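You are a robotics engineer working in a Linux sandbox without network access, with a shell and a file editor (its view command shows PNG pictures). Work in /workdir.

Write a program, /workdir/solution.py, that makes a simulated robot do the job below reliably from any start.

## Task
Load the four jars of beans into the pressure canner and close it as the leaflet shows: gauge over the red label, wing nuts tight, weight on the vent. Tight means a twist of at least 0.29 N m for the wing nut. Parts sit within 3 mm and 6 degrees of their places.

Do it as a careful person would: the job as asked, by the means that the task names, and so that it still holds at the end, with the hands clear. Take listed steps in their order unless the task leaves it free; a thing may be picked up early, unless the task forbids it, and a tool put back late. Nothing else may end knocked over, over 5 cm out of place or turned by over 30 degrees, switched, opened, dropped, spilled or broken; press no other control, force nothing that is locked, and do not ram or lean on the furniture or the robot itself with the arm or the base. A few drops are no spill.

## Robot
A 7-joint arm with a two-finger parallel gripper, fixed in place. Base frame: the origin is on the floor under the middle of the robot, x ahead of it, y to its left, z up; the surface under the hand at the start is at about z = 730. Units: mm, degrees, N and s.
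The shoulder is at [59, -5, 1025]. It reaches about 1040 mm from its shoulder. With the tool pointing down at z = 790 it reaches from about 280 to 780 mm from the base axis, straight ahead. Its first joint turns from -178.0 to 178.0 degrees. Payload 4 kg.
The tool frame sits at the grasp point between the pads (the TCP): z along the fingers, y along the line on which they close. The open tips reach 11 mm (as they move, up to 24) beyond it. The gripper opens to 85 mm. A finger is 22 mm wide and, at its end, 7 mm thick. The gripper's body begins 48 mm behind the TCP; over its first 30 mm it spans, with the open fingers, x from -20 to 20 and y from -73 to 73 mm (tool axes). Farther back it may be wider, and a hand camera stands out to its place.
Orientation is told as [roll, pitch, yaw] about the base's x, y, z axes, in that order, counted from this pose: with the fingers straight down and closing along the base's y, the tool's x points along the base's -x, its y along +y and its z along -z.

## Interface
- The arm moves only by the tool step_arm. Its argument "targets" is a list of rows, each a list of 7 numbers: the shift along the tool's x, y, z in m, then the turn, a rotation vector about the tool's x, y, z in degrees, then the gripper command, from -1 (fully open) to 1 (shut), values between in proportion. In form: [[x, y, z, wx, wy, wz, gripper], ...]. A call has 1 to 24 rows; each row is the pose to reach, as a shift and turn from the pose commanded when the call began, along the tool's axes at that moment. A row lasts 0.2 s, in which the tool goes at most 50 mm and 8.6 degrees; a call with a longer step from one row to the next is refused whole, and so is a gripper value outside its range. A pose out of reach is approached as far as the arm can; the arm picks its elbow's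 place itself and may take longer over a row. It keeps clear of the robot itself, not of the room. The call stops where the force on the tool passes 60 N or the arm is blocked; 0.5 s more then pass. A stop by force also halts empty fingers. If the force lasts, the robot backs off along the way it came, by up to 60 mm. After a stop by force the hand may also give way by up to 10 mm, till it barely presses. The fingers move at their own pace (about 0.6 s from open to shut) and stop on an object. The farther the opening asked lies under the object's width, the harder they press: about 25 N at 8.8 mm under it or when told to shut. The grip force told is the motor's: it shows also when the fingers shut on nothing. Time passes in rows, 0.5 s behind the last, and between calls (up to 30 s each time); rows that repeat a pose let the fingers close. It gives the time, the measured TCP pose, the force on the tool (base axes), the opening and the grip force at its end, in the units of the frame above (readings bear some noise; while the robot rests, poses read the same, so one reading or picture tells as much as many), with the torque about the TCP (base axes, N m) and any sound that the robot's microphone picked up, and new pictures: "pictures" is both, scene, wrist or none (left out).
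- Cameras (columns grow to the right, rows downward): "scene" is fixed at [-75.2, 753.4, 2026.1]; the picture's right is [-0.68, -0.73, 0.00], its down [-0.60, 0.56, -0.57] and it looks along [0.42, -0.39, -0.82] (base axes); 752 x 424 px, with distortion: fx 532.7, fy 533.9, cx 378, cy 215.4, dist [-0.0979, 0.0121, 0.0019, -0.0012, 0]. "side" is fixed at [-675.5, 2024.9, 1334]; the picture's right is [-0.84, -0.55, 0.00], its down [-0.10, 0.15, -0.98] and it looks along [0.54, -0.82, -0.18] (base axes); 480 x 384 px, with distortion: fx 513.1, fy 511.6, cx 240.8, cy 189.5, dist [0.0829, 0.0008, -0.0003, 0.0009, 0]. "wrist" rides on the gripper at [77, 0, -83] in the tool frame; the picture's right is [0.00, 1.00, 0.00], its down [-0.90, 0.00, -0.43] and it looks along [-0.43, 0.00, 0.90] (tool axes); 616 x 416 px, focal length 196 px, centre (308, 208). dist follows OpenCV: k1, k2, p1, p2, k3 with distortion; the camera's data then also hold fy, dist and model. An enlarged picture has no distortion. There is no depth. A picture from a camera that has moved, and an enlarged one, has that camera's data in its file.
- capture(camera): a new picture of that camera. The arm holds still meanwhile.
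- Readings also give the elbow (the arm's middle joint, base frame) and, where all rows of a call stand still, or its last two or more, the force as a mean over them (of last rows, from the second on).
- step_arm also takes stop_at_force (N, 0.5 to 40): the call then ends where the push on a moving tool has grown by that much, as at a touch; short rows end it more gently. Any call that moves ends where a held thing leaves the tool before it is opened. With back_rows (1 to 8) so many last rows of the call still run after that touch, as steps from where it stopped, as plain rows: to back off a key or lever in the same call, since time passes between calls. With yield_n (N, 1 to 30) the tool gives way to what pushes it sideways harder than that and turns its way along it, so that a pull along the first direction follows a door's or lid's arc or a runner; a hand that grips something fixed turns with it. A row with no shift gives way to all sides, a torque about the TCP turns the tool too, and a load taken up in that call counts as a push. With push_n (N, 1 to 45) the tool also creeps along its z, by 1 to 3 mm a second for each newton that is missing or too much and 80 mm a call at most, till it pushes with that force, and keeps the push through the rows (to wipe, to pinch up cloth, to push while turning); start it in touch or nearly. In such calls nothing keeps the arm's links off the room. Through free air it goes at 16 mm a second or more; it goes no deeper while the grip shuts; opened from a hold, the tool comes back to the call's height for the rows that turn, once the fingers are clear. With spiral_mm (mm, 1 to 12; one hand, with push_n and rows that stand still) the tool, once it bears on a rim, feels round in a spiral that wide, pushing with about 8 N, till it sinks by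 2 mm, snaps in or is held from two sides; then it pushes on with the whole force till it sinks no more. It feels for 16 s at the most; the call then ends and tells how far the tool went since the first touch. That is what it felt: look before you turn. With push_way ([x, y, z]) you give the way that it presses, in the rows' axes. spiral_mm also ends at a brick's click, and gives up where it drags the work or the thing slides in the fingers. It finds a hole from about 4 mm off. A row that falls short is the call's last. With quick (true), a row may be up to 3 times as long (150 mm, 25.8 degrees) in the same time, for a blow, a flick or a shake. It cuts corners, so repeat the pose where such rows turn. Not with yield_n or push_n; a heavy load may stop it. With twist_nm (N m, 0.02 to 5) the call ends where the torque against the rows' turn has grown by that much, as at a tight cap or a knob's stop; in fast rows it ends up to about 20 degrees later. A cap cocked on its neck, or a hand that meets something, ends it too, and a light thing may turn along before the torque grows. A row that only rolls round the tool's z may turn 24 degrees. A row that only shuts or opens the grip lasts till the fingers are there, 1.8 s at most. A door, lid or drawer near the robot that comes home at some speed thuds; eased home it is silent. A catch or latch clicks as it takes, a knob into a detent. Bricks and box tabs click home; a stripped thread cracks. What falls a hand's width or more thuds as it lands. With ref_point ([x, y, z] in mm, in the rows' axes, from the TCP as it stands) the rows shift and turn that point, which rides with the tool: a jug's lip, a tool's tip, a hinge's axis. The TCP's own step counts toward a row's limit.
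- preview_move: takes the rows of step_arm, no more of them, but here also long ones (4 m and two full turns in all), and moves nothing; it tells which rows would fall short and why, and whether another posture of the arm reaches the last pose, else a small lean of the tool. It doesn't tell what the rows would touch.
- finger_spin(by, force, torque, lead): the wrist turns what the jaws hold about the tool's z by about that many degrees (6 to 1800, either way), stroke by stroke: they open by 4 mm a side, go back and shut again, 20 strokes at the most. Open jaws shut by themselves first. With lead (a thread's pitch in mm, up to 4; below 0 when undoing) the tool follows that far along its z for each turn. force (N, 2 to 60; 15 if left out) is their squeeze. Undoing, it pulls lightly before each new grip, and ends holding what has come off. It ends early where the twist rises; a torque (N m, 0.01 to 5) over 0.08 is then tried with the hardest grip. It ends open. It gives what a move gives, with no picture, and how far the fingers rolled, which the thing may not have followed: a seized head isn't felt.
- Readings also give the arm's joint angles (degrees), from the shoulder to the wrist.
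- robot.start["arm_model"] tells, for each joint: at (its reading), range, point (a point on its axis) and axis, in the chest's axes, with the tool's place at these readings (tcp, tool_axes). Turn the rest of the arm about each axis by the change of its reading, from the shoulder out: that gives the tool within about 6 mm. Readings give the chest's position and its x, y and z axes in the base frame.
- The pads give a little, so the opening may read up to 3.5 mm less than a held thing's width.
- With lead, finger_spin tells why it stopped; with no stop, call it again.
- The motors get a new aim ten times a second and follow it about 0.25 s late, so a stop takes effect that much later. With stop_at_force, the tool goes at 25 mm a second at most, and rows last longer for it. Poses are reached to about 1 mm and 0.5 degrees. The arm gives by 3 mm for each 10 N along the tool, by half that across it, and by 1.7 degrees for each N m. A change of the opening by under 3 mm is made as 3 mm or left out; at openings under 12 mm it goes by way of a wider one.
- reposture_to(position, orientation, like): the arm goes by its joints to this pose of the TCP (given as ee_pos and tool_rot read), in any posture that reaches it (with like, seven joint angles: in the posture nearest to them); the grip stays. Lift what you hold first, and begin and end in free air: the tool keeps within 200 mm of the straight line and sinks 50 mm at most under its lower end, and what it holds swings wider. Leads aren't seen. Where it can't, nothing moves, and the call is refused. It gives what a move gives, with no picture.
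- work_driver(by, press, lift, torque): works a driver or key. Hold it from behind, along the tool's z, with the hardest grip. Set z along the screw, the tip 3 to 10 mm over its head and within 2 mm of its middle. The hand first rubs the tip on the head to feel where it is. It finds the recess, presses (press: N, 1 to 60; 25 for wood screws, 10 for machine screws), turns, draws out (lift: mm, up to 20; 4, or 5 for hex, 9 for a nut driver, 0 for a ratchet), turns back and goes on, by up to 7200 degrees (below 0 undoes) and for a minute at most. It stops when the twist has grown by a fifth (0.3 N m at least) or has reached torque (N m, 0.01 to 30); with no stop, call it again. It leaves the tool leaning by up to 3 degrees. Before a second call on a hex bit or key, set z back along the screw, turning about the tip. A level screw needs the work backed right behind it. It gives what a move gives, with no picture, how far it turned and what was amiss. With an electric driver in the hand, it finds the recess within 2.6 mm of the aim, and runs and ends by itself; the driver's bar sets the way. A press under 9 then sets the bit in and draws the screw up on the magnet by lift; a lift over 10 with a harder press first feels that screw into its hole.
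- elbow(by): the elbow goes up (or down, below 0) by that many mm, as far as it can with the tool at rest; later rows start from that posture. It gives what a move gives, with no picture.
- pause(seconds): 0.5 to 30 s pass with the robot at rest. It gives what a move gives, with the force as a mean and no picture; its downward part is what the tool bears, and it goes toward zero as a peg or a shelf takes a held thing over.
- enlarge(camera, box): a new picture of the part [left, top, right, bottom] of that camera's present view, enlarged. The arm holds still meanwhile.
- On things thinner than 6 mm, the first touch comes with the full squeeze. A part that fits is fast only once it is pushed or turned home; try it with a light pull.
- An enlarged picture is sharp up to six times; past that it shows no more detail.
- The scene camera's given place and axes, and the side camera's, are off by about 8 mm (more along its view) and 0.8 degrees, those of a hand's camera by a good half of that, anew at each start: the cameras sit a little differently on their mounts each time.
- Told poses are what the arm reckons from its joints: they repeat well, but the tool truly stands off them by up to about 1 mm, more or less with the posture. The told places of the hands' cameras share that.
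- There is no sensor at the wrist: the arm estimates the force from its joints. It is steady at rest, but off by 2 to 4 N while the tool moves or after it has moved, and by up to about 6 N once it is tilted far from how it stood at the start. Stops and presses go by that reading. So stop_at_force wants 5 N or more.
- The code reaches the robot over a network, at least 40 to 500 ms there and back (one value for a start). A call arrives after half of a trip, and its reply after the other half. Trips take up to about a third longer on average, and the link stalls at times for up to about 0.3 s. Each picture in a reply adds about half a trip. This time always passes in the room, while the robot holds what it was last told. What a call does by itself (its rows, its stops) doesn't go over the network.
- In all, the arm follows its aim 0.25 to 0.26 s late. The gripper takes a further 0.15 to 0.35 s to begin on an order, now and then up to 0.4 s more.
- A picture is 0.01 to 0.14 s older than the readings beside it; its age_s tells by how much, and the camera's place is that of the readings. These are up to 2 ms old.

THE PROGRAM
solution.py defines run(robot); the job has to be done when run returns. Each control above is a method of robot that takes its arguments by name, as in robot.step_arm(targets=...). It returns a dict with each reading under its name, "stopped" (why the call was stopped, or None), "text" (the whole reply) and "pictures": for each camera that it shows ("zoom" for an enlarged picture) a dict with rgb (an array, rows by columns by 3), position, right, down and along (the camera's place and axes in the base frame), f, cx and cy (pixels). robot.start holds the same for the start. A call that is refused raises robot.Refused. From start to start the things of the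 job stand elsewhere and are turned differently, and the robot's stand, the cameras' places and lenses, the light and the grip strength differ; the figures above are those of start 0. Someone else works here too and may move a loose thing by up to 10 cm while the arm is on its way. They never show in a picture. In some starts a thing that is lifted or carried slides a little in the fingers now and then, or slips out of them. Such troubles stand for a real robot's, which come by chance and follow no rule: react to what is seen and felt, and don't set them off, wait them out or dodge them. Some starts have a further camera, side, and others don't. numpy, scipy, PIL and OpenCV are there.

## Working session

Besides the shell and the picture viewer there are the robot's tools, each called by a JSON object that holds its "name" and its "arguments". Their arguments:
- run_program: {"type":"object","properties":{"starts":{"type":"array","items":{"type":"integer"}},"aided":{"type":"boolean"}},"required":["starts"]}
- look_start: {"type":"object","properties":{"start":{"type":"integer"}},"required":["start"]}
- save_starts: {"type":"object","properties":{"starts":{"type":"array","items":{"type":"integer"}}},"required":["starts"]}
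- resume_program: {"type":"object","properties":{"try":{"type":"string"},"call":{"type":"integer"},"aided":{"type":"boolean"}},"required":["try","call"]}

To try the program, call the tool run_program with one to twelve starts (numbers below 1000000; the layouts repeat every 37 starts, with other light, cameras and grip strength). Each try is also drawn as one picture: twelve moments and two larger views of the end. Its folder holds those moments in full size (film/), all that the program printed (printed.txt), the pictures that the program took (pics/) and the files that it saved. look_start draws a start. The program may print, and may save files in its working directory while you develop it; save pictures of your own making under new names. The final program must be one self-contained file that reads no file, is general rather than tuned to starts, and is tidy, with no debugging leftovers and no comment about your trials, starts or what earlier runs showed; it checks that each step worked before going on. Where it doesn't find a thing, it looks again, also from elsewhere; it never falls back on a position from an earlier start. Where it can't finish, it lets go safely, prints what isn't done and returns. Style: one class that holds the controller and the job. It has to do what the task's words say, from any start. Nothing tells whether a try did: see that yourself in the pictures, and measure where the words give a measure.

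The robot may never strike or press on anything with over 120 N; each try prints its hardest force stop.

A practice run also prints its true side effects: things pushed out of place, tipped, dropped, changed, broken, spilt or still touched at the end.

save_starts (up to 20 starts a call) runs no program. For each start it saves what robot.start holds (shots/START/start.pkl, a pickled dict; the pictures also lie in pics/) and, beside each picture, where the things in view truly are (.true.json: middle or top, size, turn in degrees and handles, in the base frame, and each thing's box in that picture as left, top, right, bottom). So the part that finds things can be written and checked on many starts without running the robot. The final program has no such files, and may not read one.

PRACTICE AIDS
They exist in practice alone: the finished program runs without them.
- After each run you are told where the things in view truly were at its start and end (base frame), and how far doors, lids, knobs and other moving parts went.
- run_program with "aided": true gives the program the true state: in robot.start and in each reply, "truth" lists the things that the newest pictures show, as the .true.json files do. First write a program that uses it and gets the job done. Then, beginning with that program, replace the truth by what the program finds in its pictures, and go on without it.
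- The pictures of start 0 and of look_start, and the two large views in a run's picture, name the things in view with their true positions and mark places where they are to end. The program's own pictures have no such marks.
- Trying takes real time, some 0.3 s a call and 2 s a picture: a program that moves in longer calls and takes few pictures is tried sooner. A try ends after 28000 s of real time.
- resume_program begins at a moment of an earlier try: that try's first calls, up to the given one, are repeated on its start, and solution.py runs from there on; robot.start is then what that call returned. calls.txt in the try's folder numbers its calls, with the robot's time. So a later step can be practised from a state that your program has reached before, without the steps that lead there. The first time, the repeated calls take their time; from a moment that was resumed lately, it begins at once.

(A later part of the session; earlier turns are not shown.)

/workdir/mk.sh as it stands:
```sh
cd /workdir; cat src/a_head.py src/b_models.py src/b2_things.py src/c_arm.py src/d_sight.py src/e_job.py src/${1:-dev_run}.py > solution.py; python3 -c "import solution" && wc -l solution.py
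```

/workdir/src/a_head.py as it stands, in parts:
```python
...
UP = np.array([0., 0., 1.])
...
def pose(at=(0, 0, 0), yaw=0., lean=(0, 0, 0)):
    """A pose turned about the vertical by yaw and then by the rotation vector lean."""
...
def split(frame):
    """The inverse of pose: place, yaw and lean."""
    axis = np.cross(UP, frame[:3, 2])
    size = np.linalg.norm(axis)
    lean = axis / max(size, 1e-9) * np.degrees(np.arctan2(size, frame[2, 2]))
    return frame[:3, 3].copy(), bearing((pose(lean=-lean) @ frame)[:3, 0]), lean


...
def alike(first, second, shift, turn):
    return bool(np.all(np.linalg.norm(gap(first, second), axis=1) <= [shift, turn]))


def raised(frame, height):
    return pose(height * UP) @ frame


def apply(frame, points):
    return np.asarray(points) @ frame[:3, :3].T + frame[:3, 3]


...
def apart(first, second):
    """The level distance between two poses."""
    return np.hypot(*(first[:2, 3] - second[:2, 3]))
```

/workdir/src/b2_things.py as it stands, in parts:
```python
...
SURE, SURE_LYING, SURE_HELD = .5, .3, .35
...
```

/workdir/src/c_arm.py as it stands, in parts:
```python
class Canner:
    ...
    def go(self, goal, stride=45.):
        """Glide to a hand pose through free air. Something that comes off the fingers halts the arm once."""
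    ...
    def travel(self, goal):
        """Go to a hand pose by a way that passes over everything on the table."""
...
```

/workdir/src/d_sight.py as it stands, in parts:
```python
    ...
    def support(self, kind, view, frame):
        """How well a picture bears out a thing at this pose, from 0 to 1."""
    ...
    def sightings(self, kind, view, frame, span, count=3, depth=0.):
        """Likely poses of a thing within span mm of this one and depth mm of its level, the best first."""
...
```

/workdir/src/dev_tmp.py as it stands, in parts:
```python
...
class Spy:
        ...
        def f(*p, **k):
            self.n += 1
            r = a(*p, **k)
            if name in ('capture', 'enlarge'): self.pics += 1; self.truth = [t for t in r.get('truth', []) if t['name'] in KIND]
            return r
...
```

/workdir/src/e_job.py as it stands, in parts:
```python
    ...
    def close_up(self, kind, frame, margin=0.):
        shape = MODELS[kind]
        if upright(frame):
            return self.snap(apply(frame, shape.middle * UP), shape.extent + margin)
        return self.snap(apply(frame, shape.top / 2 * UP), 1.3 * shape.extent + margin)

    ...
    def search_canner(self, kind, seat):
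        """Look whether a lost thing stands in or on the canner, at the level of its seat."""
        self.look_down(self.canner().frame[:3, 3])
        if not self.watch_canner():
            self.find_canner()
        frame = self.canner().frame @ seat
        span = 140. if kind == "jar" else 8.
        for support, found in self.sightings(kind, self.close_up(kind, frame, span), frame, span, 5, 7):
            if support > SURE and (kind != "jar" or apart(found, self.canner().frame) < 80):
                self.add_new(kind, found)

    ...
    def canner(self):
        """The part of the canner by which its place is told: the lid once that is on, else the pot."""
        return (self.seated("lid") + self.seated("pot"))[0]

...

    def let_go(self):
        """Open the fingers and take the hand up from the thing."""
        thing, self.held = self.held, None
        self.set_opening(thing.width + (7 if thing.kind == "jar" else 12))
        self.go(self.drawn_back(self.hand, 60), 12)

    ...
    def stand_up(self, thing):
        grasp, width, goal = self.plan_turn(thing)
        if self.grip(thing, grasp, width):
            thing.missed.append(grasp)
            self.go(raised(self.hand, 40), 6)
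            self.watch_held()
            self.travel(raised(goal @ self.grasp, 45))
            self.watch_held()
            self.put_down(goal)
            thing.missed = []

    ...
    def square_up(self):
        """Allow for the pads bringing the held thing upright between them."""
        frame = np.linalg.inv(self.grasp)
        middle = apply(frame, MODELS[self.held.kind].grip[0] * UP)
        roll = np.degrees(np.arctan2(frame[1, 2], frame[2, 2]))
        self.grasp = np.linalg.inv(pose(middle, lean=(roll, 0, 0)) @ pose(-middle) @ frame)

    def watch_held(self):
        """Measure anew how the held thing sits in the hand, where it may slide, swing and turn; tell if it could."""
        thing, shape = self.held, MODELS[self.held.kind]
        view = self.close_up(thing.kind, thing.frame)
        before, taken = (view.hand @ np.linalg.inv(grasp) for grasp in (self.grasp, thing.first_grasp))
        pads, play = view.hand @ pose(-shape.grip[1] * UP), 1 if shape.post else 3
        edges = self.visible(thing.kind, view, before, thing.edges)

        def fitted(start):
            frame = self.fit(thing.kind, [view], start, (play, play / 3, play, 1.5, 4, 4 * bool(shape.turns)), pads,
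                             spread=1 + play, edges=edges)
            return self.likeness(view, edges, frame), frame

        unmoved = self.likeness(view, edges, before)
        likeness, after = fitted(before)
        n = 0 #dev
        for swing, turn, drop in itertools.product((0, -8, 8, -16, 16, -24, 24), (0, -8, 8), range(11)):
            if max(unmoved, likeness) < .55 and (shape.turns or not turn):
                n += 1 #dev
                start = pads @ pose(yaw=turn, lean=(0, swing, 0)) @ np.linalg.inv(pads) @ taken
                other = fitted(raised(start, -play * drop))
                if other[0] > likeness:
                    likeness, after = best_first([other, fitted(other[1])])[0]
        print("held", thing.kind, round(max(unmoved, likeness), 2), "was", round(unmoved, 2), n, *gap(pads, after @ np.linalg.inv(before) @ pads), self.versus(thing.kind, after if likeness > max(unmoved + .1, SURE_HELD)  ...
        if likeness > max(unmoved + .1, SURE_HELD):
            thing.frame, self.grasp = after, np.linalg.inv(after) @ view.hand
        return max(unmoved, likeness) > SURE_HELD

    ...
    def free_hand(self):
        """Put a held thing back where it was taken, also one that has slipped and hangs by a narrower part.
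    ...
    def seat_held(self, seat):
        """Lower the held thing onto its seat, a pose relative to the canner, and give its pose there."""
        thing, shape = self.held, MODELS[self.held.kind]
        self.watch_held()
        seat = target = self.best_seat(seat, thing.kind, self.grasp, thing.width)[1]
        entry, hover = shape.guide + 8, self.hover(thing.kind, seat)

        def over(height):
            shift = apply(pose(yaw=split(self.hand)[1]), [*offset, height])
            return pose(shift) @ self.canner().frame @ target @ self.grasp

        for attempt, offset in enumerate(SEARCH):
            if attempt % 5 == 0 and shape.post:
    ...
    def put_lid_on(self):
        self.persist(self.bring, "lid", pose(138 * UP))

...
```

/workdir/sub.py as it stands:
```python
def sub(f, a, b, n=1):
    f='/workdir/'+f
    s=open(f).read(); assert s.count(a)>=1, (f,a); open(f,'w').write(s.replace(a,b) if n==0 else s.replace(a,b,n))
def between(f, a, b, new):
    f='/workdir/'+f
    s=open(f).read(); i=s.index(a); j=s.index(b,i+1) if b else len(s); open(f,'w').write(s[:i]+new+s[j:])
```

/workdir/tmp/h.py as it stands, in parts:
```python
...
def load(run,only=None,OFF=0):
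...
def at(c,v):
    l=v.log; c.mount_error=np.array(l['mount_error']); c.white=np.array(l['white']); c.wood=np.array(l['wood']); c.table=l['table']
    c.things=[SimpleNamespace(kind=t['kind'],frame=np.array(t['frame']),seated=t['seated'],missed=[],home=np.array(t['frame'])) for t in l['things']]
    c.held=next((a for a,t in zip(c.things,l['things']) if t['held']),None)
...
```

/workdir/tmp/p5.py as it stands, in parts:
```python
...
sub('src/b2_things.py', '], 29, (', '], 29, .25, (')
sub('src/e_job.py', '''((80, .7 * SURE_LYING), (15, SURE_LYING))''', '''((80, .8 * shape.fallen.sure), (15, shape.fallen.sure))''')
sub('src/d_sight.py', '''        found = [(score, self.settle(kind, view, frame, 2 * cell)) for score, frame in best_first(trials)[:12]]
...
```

```bash
cd /workdir; cat tmp/h.py; awk '$1>=60 && $1<=116' runs/057_start85/dev.txt | cut -c1-200;  awk '$1>=80 && $1<=180' runs/048_start51/dev.txt | cut -c1-200
```

```text
"offline harness"
import sys, json, glob, pickle, os, numpy as np, cv2
sys.path.insert(0,'/workdir')
from mont import mont
SRC=''.join(open('/workdir/src/'+f).read() for f in ('a_head.py','b_models.py','b2_things.py','c_arm.py','d_sight.py','e_job.py') if os.path.exists('/workdir/src/'+f))
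exec(SRC)
np.set_printoptions(precision=2, suppress=True, linewidth=200)
KIND = {'canner pot': 'pot', 'canner lid': 'lid', 'jar rack': 'rack', 'bean jar': 'jar', 'wing nut': 'nut', 'vent weight': 'weight'}
def true_pose(t):
    k = KIND[t['name']]; c = np.array([*t['centre'][:2], t['foot_top_z'][0]]); y = t['yaw']
    if k == 'pot': y += 90; c -= 17 * toward(y)
    if k == 'lid': y += 90; c -= 16.5 * toward(y)
    if k == 'rack': y += 45
    return k, pose(c, y)
def pic(f):
    d=json.load(open(f.replace('.png','.json'))); d['rgb']=cv2.imread(f)[...,::-1].copy(); return d
class Rob: pass
def load(run,only=None,OFF=0):
    s=int(run.rstrip('/').split('start')[-1]); r=Rob()
    r.start=pickle.load(open(f'/workdir/shots/{s%37}/start.pkl','rb'))
    c=Canner(r); log=json.load(open(run+'/log.json')); c.mount=np.array(log[0].get('mount',c.mount))
    files=[f for f in sorted(glob.glob(run+'/pics/*.png'),key=lambda f:int(os.path.basename(f).split('_')[0])) if not os.path.basename(f).startswith('000')]
    V=[];T=[]
    if 'pic' in log[0]: files=[files[len(files)-log[-1]['total']+l['pic']-1] for l in log]
    elif 'call' in log[0]:
        calls=[l.split() for l in open(run+'/calls.txt') if l[0].isdigit()]
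        P=[int(w[0]) for w in calls if w[-1] in ('capture','enlarge')]
        off=OFF
        P=P[len(P)-len(files):]
        byn=dict(zip(P,files)); files=[byn[l['call']+off] for l in log]
    for f,l in zip(files,log):
        if only and not only(l): continue
        v=c.make_view(pic(f),l['opening']); v.tag=l['tag']; v.file=f; v.truth=[true_pose(t) for t in l['truth'] if t['name'] in KIND]; v.log=l; V.append(v)
        for k,P in v.truth:
            if not any(k==kk and apart(P,Q)<3 for kk,Q in T): T.append((k,P))
    return c,V,T
RUNS=sorted(glob.glob('/workdir/runs/01[45]_start*'))
def draw(c,v,pts,im=None,col=(0,255,0),k=2):
    im=cv2.resize(v.rgb[...,::-1],None,fx=k,fy=k,interpolation=cv2.INTER_CUBIC) if im is None else im
    for u in (c.project(v,pts)+.5)*k-.5:
        if abs(u).max()<5000: cv2.circle(im,tuple(int(round(a)) for a in u),1,col,-1)
    return im
def ortho(c,v,frame,z,half,res):
    t=np.arange(-half,half,res)+res/2; X,Y=np.meshgrid(t,-t)
    uv=c.project(v,apply(frame,np.stack([X,Y,z+0*X],-1))).astype(np.float32)
    return cv2.remap(v.rgb[...,::-1],uv[...,0],uv[...,1],cv2.INTER_CUBIC)
def at(c,v):
    l=v.log; c.mount_error=np.array(l['mount_error']); c.white=np.array(l['white']); c.wood=np.array(l['wood']); c.table=l['table']
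    c.things=[SimpleNamespace(kind=t['kind'],frame=np.array(t['frame']),seated=t['seated'],missed=[],home=np.array(t['frame'])) for t in l['things']]
    c.held=next((a for a,t in zip(c.things,l['things']) if t['held']),None)
def overlay(c,v,k=1.5):
    at(c,v); im=cv2.resize(v.rgb[...,::-1],None,fx=k,fy=k,interpolation=cv2.INTER_CUBIC)
    for t in c.things: draw(c,v,apply(t.frame,c.visible(t.kind,v,t.frame)[:,:3]),im,k=k,col=(0,255,0) if t is not c.held else (255,0,255))
    return im
def lastrun(s,n=None): return sorted(glob.glob('/workdir/runs/%s_start%d'%('*' if n is None else '%03d'%n,s)))[-1]
  68   measure rack 0.8 [-0.1 -0.1  0. ] [0. 0. 0.] true[-0.5  1.4  0.3] tilt 0/0
  70   hold rack 0.8 [ 0. -0. -0.] [0. 0. 0.] true[-0.6  1.4  0.3] tilt 0/0
  72 held rack 0.95 was 0.45 0 [-0. -0. -0.] [ 0.4 -0.   0. ] true[-0.7  1.5  0.6] tilt 0/0
  76 canner [ 0.5 -0.   0. ] 0.2
  79 held rack 0.29 was 0.16 231 [ 4.1  0.7 -2.9] [-1.2  4.  -6.6] true[-5.1  0.7 -2.2] tilt 1/0
  83 held rack 0.25 was 0.14 231 [ 2.2  0.5 -6.7] [-0.4  0.  -1.5] true[-5.1  0.7 -2. ] tilt 1/0
  83 MISHAP the rack would not go onto its seat [ 613.1   39.4 1002.1] None
  84 PUT BACK 21.6
  89 down [-0.5  0.2  1.4] [0.  0.2 0. ] true[ -66.3 -299.9  148.9] tilt 1/0
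  92 plan rack 0.3 45 [ 2.8 -2.8  0. ] [674.5 339.6 729.7] [29.2, 58.1, 1.0, 20.4, -0.7, 94.8, 0.9]
 103   measure rack 0.8 [-0.  -0.1  0. ] [ 0.  0. -0.] true[-0.4  1.2  0.3] tilt 0/0
 105   hold rack 0.81 [ 0.1 -0.1  0. ] [0. 0. 0.] true[-0.4  1.4  0.3] tilt 0/0
 107 held rack 0.95 was 0.84 0 [-0. -0.  0.] [0.2 0.  0. ] true[-0.7  1.4  0.4] tilt 0/0
 111 canner [ 0.4 -0.1  0. ] 0.2
 114 held rack 0.73 was 0.14 23 [-2.3  0.3 -3.3] [0.2 0.2 5.3] true[0.6 0.7 0.4] tilt 0/0
  85   measure rack 0.8 [ 0.2 -0.3  0. ] [0. 0. 0.] true[-0.1 -0.4  0.9] tilt 0/0
  87   hold rack 0.8 [ 0.7 -0.5  0.1] [ 0.  0. -0.] true[-0.2 -0.6  0.8] tilt 0/0
  89 held rack 0.97 was 0.97 0 [-0.1 -0.1 -0. ] [ 0. -0. -0.] true[-0.4 -0.4  0.7] tilt 0/0
  93 canner [ 1.6 -0.1  0. ] -0.3
  96 held rack 0.21 was 0.07 231 [ 4.1 -1.3  0.3] [  0.3 -13.1  -0.1] true[9.2 1.8 0.5] tilt 13/0
 100 held rack 0.22 was 0.1 231 [ 2.9 -2.1  0.4] [  0.1 -13.6   0. ] true[8.8 2.6 0.5] tilt 13/0
 100 MISHAP the rack would not go onto its seat [565.3  69.4 999. ] None
 101 held rack 0.22 was 0.09 231 [ 3.3 -1.   0.6] [ -0.2 -13.5  -0. ] true[8.7 2.5 0.6] tilt 13/0
 105 held rack 0.22 was 0.12 231 [ 7.8 -0.4 -0. ] [  0.2 -10.9   0.1] true[8.5 3.1 0.8] tilt 13/0
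 108 down [ 0.2  0.2 18.9] [-0.  -0.2  0.1] true[ 7.7  3.4 12. ] tilt 13/0
 111 plan rack 0.2 60 [0. 0. 0.] [623.1 286.4 729.1] [20.9, 49.9, -19.5, 39.7, 15.1, 91.7, -15.6]
 120 plan rack 0.2 60 [0. 0. 0.] [642.5 292.8 729.1] [18.9, 52.2, -20.1, 53.5, 16.1, 76.2, -18.1]
 130   measure rack 0.81 [ 0.1 -0.5  0. ] [0. 0. 0.] true[-0.3 -0.4  0.9] tilt 0/0
 132   hold rack 0.8 [ 0.3 -0.1  0.4] [0. 0. 0.] true[-0.5 -0.1  0.6] tilt 0/0
 134 held rack 0.95 was 0.72 0 [ 0. -0. -0.] [ 0.2 -0.   0. ] true[-0.5  0.3  1.1] tilt 0/0
 138 canner [ 0.4 -0.1  0. ] 0.2
 141 held rack 0.23 was 0.08 231 [ 7.3  1.6 -3. ] [-0.8 -3.1  0.5] true[ 2.5 -0.4 -3.4] tilt 4/0
 145 held rack 0.28 was 0.1 231 [-5.5 -0.5 -5.6] [-0.1 -3.9  0.6] true[ 2.4  0.5 -2.7] tilt 4/0
 145 MISHAP the rack would not go onto its seat [566.2  68.6 999.6] None
 146 held rack 0.29 was 0.11 231 [-6.6 -0.9 -5.1] [ 0.1 -4.5  0.5] true[ 2.3  0.4 -2.8] tilt 4/0
 150 held rack 0.23 was 0.14 231 [ 2.9 -0.4 -0.7] [-0.6 -5.6  0.3] true[ 2.1  0.5 -2.7] tilt 4/0
 153 down [-0.8  0.1  4.4] [-0.3  0.3 -0.1] true[ 1.6 -0.1 22.6] tilt 4/0
 156 plan rack 0.2 60 [0. 0. 0.] [642.3 292.4 729.1] [23.1, 54.2, -15.0, 29.8, 12.4, 96.7, -12.9]
 166   measure rack 0.81 [-0.3 -0.1  0. ] [0. 0. 0.] true[-0.9 -0.5  0.9] tilt 0/0
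 168   hold rack 0.8 [-0.5  0.3  0.3] [ 0.  0. -0.] true[-0.7 -0.1  0.6] tilt 0/0
 170 held rack 0.95 was 0.95 0 [ 0.  0. -0.] [-0. -0. -0.] true[-1.  -0.1  1.3] tilt 0/0
 174 canner [ 0.3 -0.4  0. ] 0.2
 177 held rack 0.87 was 0.09 3 [ 0.1  0.1 -6.7] [ 0.  -1.9  0. ] true[-1.   0.2  0.5] tilt 2/2
```

```bash
cd /workdir; python3 - <<'E'
from sub import *
sub('src/e_job.py','''        for swing, turn, drop in itertools.product((0, -8, 8, -16, 16, -24, 24), (0, -8, 8), range(11)):
            if max(unmoved, likeness) < .55 and (shape.turns or not turn):
''','''        slips = itertools.product(range(-24, 25, 4), range(-12, 13, 4) if shape.turns else [0], range(11))
        for swing, turn, drop in sorted(slips, key=np.linalg.norm):
            if max(unmoved, likeness) < .55:
''')
E
cat > tmp/wh.py <<'E'
from h import *
import time
for run,hold,calls in (('057_start85',70,(72,79,83)),('057_start85',105,(107,114)),('048_start51',87,(89,96,100)),('048_start51',132,(134,141,145))):
    c,V,T=load('/workdir/runs/'+run,only=lambda l:l['call'] in (hold,*calls))
    def versus(kind,frame):
        t=[t for t in v.log['truth'] if t['name']=='jar rack'][0]
        return 'true%s tilt %s/%.0f'%(t['centre']-apply(frame,[0,0,62]),t['tilt'],np.linalg.norm(split(frame)[2]))
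    c.versus=versus
    v=V[0]; at(c,v); thing=[t for t in c.things if t.kind=='rack'][0]; c.hand=v.hand
    c.close_up=lambda *a: v
    c.reading['width']=21.6
    c.hold(thing); c.square_up()
    for v in V[1:]:
        t0=time.time(); c.hand=v.hand; thing.frame=v.hand@np.linalg.inv(c.grasp); c.watch_held(); print('   ',round(time.time()-t0,1),'s')
E
cd tmp; python3 wh.py
```

```text
  hold rack 0.79 [ 0.04 -0.   -0.02] [0.   0.   0.01] true[-0.56  1.37  0.33] tilt 0/0
held rack 0.96 was 0.46 0 [-0.03 -0.02 -0.  ] [ 0.35 -0.02  0.01] true[-0.65  1.55  0.59] tilt 0/0
    0.0 s
held rack 0.72 was 0.16 28 [-4.57  0.02 -1.6 ] [-0.59  1.   -4.12] true[ 0.26  1.2  -0.27] tilt 1/1
    0.3 s
held rack 0.73 was 0.73 0 [ 0.19 -0.11 -0.04] [ 0.03  0.07 -0.14] true[ 0.19  1.19 -0.13] tilt 1/1
    0.0 s
  hold rack 0.8 [ 0.08 -0.12  0.04] [0.   0.   0.03] true[-0.39  1.38  0.27] tilt 0/0
held rack 0.95 was 0.84 0 [-0.02 -0.03  0.03] [0.2  0.01 0.  ] true[-0.68  1.4   0.42] tilt 0/0
    0.0 s
held rack 0.74 was 0.14 8 [-2.45  0.24 -3.38] [0.21 0.15 5.31] true[0.7  0.71 0.39] tilt 0/0
    0.1 s
  hold rack 0.79 [ 0.65 -0.51  0.13] [ 0.    0.   -0.01] true[-0.23 -0.61  0.8 ] tilt 0/0
held rack 0.98 was 0.97 0 [-0.07 -0.09 -0.04] [ 0.01 -0.03 -0.01] true[-0.42 -0.45  0.7 ] tilt 0/0
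    0.0 s
held rack 0.76 was 0.08 216 [-1.76  0.01 -1.98] [  0.32 -13.47  -0.  ] true[-0.13 -0.41  1.21] tilt 13/13
    2.2 s
held rack 0.77 was 0.77 0 [-0.01  0.03  0.01] [-0.07  0.   -0.01] true[-0.5   0.34  1.17] tilt 13/13
    0.0 s
  hold rack 0.8 [ 0.33 -0.09  0.36] [0.   0.   0.03] true[-0.52 -0.15  0.56] tilt 0/0
held rack 0.95 was 0.72 0 [ 0.01 -0.01 -0.02] [ 0.22 -0.02  0.01] true[-0.45  0.26  1.05] tilt 0/0
    0.0 s
held rack 0.89 was 0.09 5 [-0.27  0.08 -4.11] [-0.17 -4.18  0.46] true[-0.78 -1.02  0.6 ] tilt 4/4
    0.1 s
held rack 0.83 was 0.82 0 [-0.07  0.01 -0.22] [-0.01 -0.01 -0.  ] true[-0.9  -0.09  1.25] tilt 4/4
    0.0 s
```

```bash
cd /workdir; python3 - <<'E'
from sub import *
sub('src/e_job.py','''        slips = itertools.product(range(-24, 25, 4), range(-12, 13, 4) if shape.turns else [0], range(11))
''','''        step = 4 if shape.wide else 8
        slips = itertools.product(range(-24, 25, step), range(-8, 9, step) if shape.turns else [0], range(11))
''')
sub('src/e_job.py','''    def let_go(self):''','''    def lift(self):
        """Lift the held thing a little, and see that it has not slid toward the finger tips."""
        self.go(raised(self.hand, 40), 6)
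        self.watch_held()
        if not alike(self.grasp, self.held.first_grasp, 10, 20):
            raise RuntimeError("the " + self.held.kind + " slid in the fingers")

    def let_go(self):''')
sub('src/e_job.py','''            self.go(raised(self.hand, 40), 6)
            self.watch_held()
            self.travel(''','''            self.lift()
            self.travel(''')
sub('src/e_job.py','''                    self.go(raised(self.hand, 40), 6)
                    return''','''                    self.lift()
                    return''')
sub('src/e_job.py','''        self.watch_held()
        seat = target''','''        seat = target''')
E
grep -n "self.lift()\|raised(self.hand, 40)" src/e_job.py
cat > tmp/lp.py <<'E'
from h import *
c,V,T=load('/workdir/runs/057_start85',only=lambda l:'search_canner' in l['tag'] and l['call']<400)
for v in V:
    at(c,v); pot=c.things[0].frame
    S=c.sightings('lid',v,pot@pose(138*UP),8,5,7)
    print(v.log['call'],v.tag[:40],round(c.support('pot',v,pot),2),[(round(s,2),round(f[2,3])) for s,f in S[:3]])
for run in ('057_start81','057_start84','057_start88','052_start74'):
    c,V,T=load('/workdir/runs/'+run,only=lambda l:'watch_canner' in l['tag'] and any(t['kind']=='lid' and t['seated'] for t in l['things']))
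    for v in V[:4]:
        at(c,v); pot=c.things[0].frame; lid=[t for t in c.things if t.kind=='lid'][0]; c.things=[t for t in c.things if t is not lid]
        S=c.sightings('lid',v,pot@pose(138*UP),8,5,7)
        print(run,v.log['call'],v.tag[:40],round(c.support('pot',v,pot),2),[(round(s,2),round(f[2,3])) for s,f in S[:3]])
E
cd tmp; python3 lp.py; python3 wh.py | grep held
```

```text
373:        self.go(raised(self.hand, 40), 6)
467:            self.lift()
490:                    self.lift()
353 close_up watch_canner search_canner sear 0.85 [(np.float64(0.51), 861), (np.float64(0.51), 861), (np.float64(0.31), 874)]
354 close_up search_canner search fetch brin 0.83 [(np.float64(0.55), 861), (np.float64(0.55), 861), (np.float64(0.4), 868)]
365 close_up watch_canner search_canner sear 0.83 [(np.float64(0.49), 861), (np.float64(0.47), 861), (np.float64(0.37), 869)]
366 close_up search_canner search fetch brin 0.85 [(np.float64(0.53), 861), (np.float64(0.43), 861), (np.float64(0.35), 876)]
375 close_up watch_canner search_canner sear 0.86 [(np.float64(0.48), 861), (np.float64(0.48), 861), (np.float64(0.31), 873)]
376 close_up search_canner search fetch brin 0.84 [(np.float64(0.54), 861), (np.float64(0.53), 861), (np.float64(0.39), 869)]
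385 close_up watch_canner search_canner sear 0.84 [(np.float64(0.48), 861), (np.float64(0.48), 861), (np.float64(0.4), 869)]
386 close_up search_canner search fetch brin 0.86 [(np.float64(0.53), 861), (np.float64(0.52), 861), (np.float64(0.34), 877)]
395 close_up watch_canner search_canner sear 0.85 [(np.float64(0.5), 861), (np.float64(0.49), 861), (np.float64(0.27), 878)]
396 close_up search_canner search fetch brin 0.85 [(np.float64(0.55), 861), (np.float64(0.54), 861), (np.float64(0.33), 877)]
057_start81 719 close_up watch_canner aim_at_post seat_h 0.56 [(np.float64(0.83), 867), (np.float64(0.82), 867), (np.float64(0.79), 868)]
057_start84 755 close_up watch_canner aim_at_post seat_h 0.4 [(np.float64(0.69), 868), (np.float64(0.69), 868), (np.float64(0.42), 868)]
057_start88 777 close_up watch_canner aim_at_post seat_h 0.43 [(np.float64(0.67), 867), (np.float64(0.61), 867), (np.float64(0.42), 867)]
052_start74 707 close_up watch_canner aim_at_post seat_h 0.4 [(np.float64(0.64), 868), (np.float64(0.63), 868), (np.float64(0.61), 868)]
held rack 0.96 was 0.46 0 [-0.03 -0.02 -0.  ] [ 0.35 -0.02  0.01] true[-0.65  1.55  0.59] tilt 0/0
held rack 0.72 was 0.16 28 [-4.57  0.02 -1.6 ] [-0.59  1.   -4.12] true[ 0.26  1.2  -0.27] tilt 1/1
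held rack 0.73 was 0.73 0 [ 0.19 -0.11 -0.04] [ 0.03  0.07 -0.14] true[ 0.19  1.19 -0.13] tilt 1/1
held rack 0.95 was 0.84 0 [-0.02 -0.03  0.03] [0.2  0.01 0.  ] true[-0.68  1.4   0.42] tilt 0/0
held rack 0.74 was 0.14 8 [-2.45  0.24 -3.38] [0.21 0.15 5.31] true[0.7  0.71 0.39] tilt 0/0
held rack 0.98 was 0.97 0 [-0.07 -0.09 -0.04] [ 0.01 -0.03 -0.01] true[-0.42 -0.45  0.7 ] tilt 0/0
held rack 0.76 was 0.08 216 [-1.76  0.01 -1.98] [  0.32 -13.47  -0.  ] true[-0.13 -0.41  1.21] tilt 13/13
held rack 0.77 was 0.77 0 [-0.01  0.03  0.01] [-0.07  0.   -0.01] true[-0.5   0.34  1.17] tilt 13/13
held rack 0.95 was 0.72 0 [ 0.01 -0.01 -0.02] [ 0.22 -0.02  0.01] true[-0.45  0.26  1.05] tilt 0/0
held rack 0.89 was 0.09 5 [-0.27  0.08 -4.11] [-0.17 -4.18  0.46] true[-0.78 -1.02  0.6 ] tilt 4/4
held rack 0.83 was 0.82 0 [-0.07  0.01 -0.22] [-0.01 -0.01 -0.  ] true[-0.9  -0.09  1.25] tilt 4/4
```

```bash
cd /workdir; python3 - <<'E'
from sub import *
sub('src/e_job.py','''        for support, found in self.sightings(kind, self.close_up(kind, frame, span), frame, span, 5, 7):
            if support > SURE and (kind != "jar" or apart(found, self.canner().frame) < 80):
''','''        view = self.close_up(kind, frame, span)
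        bare_rim = self.support("pot", view, self.canner().frame) if kind == "lid" else 0
        for support, found in self.sightings(kind, view, frame, span, 5, 7):
            if support > max(SURE, bare_rim) and (kind != "jar" or apart(found, self.canner().frame) < 80):
''')
E
cat > tmp/b3.py <<'E'
def experiment(c):
    for t in c.things:
        if t.kind=='jar': t.seated=True
    c.put_lid_on(); c.free_hand()
    return True
E
python3 mkres.py 057_start85 325 tmp/b3.py
```

```text
1767 solution.py
```

{"name": "resume_program", "arguments": {"try": "057_start85", "call": 325, "aided": true}}

```text
start 85: the program ran to its end; ended at 674 s after 63 calls; force stops 0; side effects: none; picture: runs/058_start85/film.png
truly, at the start (base frame, mm): canner pot middle [631.0, 42.0, 813.0], turned -86.0 degrees; jar rack middle [674.0, 341.0, 792.0], turned -150.0 degrees; bean jar middle [442.0, 470.0, 782.0], turned -63.0 degrees; bean jar middle [445.0, 301.0, 782.0], turned -78.0 degrees; bean jar middle [433.0, 176.0, 782.0], turned -15.0 degrees; bean jar middle [400.0, -36.0, 782.0], turned 170.0 degrees; canner lid middle [730.0, -315.0, 768.0], turned -125.0 degrees; vent weight middle [462.0, -390.0, 750.0], turned 92.0 degrees; wing nut middle [419.0, 47.0, 742.0], turned 15.0 degrees; wing nut middle [508.0, -152.0, 742.0], turned -108.0 degrees; wing nut middle [453.0, -458.0, 742.0], turned 101.0 degrees
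truly, at the end (base frame, mm): canner pot middle [632.0, 42.0, 813.0], turned -86.0 degrees; jar rack middle [615.0, 40.0, 798.0], turned -176.0 degrees; bean jar middle [659.0, 1.0, 796.0], turned -151.0 degrees; bean jar middle [653.0, 85.0, 796.0], turned -66.0 degrees; bean jar middle [569.0, 80.0, 796.0], turned -77.0 degrees; bean jar middle [575.0, -4.0, 796.0], turned -64.0 degrees; canner lid middle [631.0, 42.0, 906.0], turned -86.0 degrees; vent weight middle [462.0, -390.0, 750.0], turned 92.0 degrees; wing nut middle [419.0, 47.0, 742.0], turned 15.0 degrees; wing nut middle [506.0, -163.0, 742.0], turned -115.0 degrees; wing nut middle [453.0, -458.0, 742.0], turned 101.0 degrees
DONE 673.5
```

```bash
cd /workdir; cat runs/058_start85/dev.txt | cut -c1-200; rm -rf /tmp/src_bak11; cp -r src /tmp/src_bak11
```

```text
   0 plan lid 14.7 90 [ 4. -3.  0.] [ 716.6 -306.7  729.7] [-0.4, 39.6, -6.3, 78.3, 10.7, 68.4, 39.4]
  14   measure lid 0.77 [ 0.  -0.3  0. ] [0. 0. 0.] true[0.3 1.1 0.3] tilt 0/0
  16   hold lid 0.78 [-0.8 -0.4 -0.1] [ 0.   0.  -0.3] true[0.3 1.  0.5] tilt 0/0
  18 held lid 0.93 was 0.06 37 [ -1.8   0.4 -22.9] [ 2.6 -0.1  0.1] true[-0.1  1.   0.9] tilt 0/0
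  18 MISHAP the lid slid in the fingers [ 715.2 -306.2  832.4] None
  19 PUT BACK 20.0
  22 down [-0.6 -0.9 -0.4] [-0.1  0.3  0.3] true[ 1.1  1.4 17.8] tilt 0/0
  25 plan lid 14.6 90 [ 4. -3.  0.] [ 716.1 -306.7  729.7] [-28.4, 58.5, -10.6, 20.5, 5.9, 91.2, 79.7]
  37   measure lid 0.79 [ 0.1 -0.3  0. ] [0. 0. 0.] true[0.2 0.5 0.3] tilt 0/0
  39   hold lid 0.77 [-0.7 -0.4 -0. ] [ 0.   0.  -0.4] true[0.1 0.5 0.3] tilt 0/0
  41 held lid 0.86 was 0.48 0 [ 0.   0.1 -0.3] [0.3 0.  0.1] true[0.4 1.2 0.5] tilt 3/3
  46 canner [ 0.4 -0.   0. ] -0.2
  51 held lid 0.76 was 0.17 0 [-0.8 -0.3 -6.4] [-0.1 -0.3  0. ] true[0.6 1.5 0.7] tilt 1/0
  55 held lid 0.8 was 0.8 0 [-0.1  0.  -0.1] [-0.  -0.1 -0. ] true[0.4 0.9 0.8] tilt 0/0
  59 held lid 0.7 was 0.53 0 [-0.1  0.   0.1] [0.3 0.1 0. ] true[0.2 1.4 0. ] tilt 0/0
  59 seat lid 0 [-0.2 -0.4  0.4] [-0.1  0.2 -0. ] [0.1, -0.2, -3.0]
  62   measure lid 0.76 [-0.4 -0.4  0. ] [0.  0.  0.1] true[0.5 1.5 0.3] tilt 0/0
  62 placed lid [-0.4 -0.4  0. ] [0.  0.  0.1]
DONE
```

```bash
cd /workdir; sh mk.sh
```

```text
1744 solution.py
```

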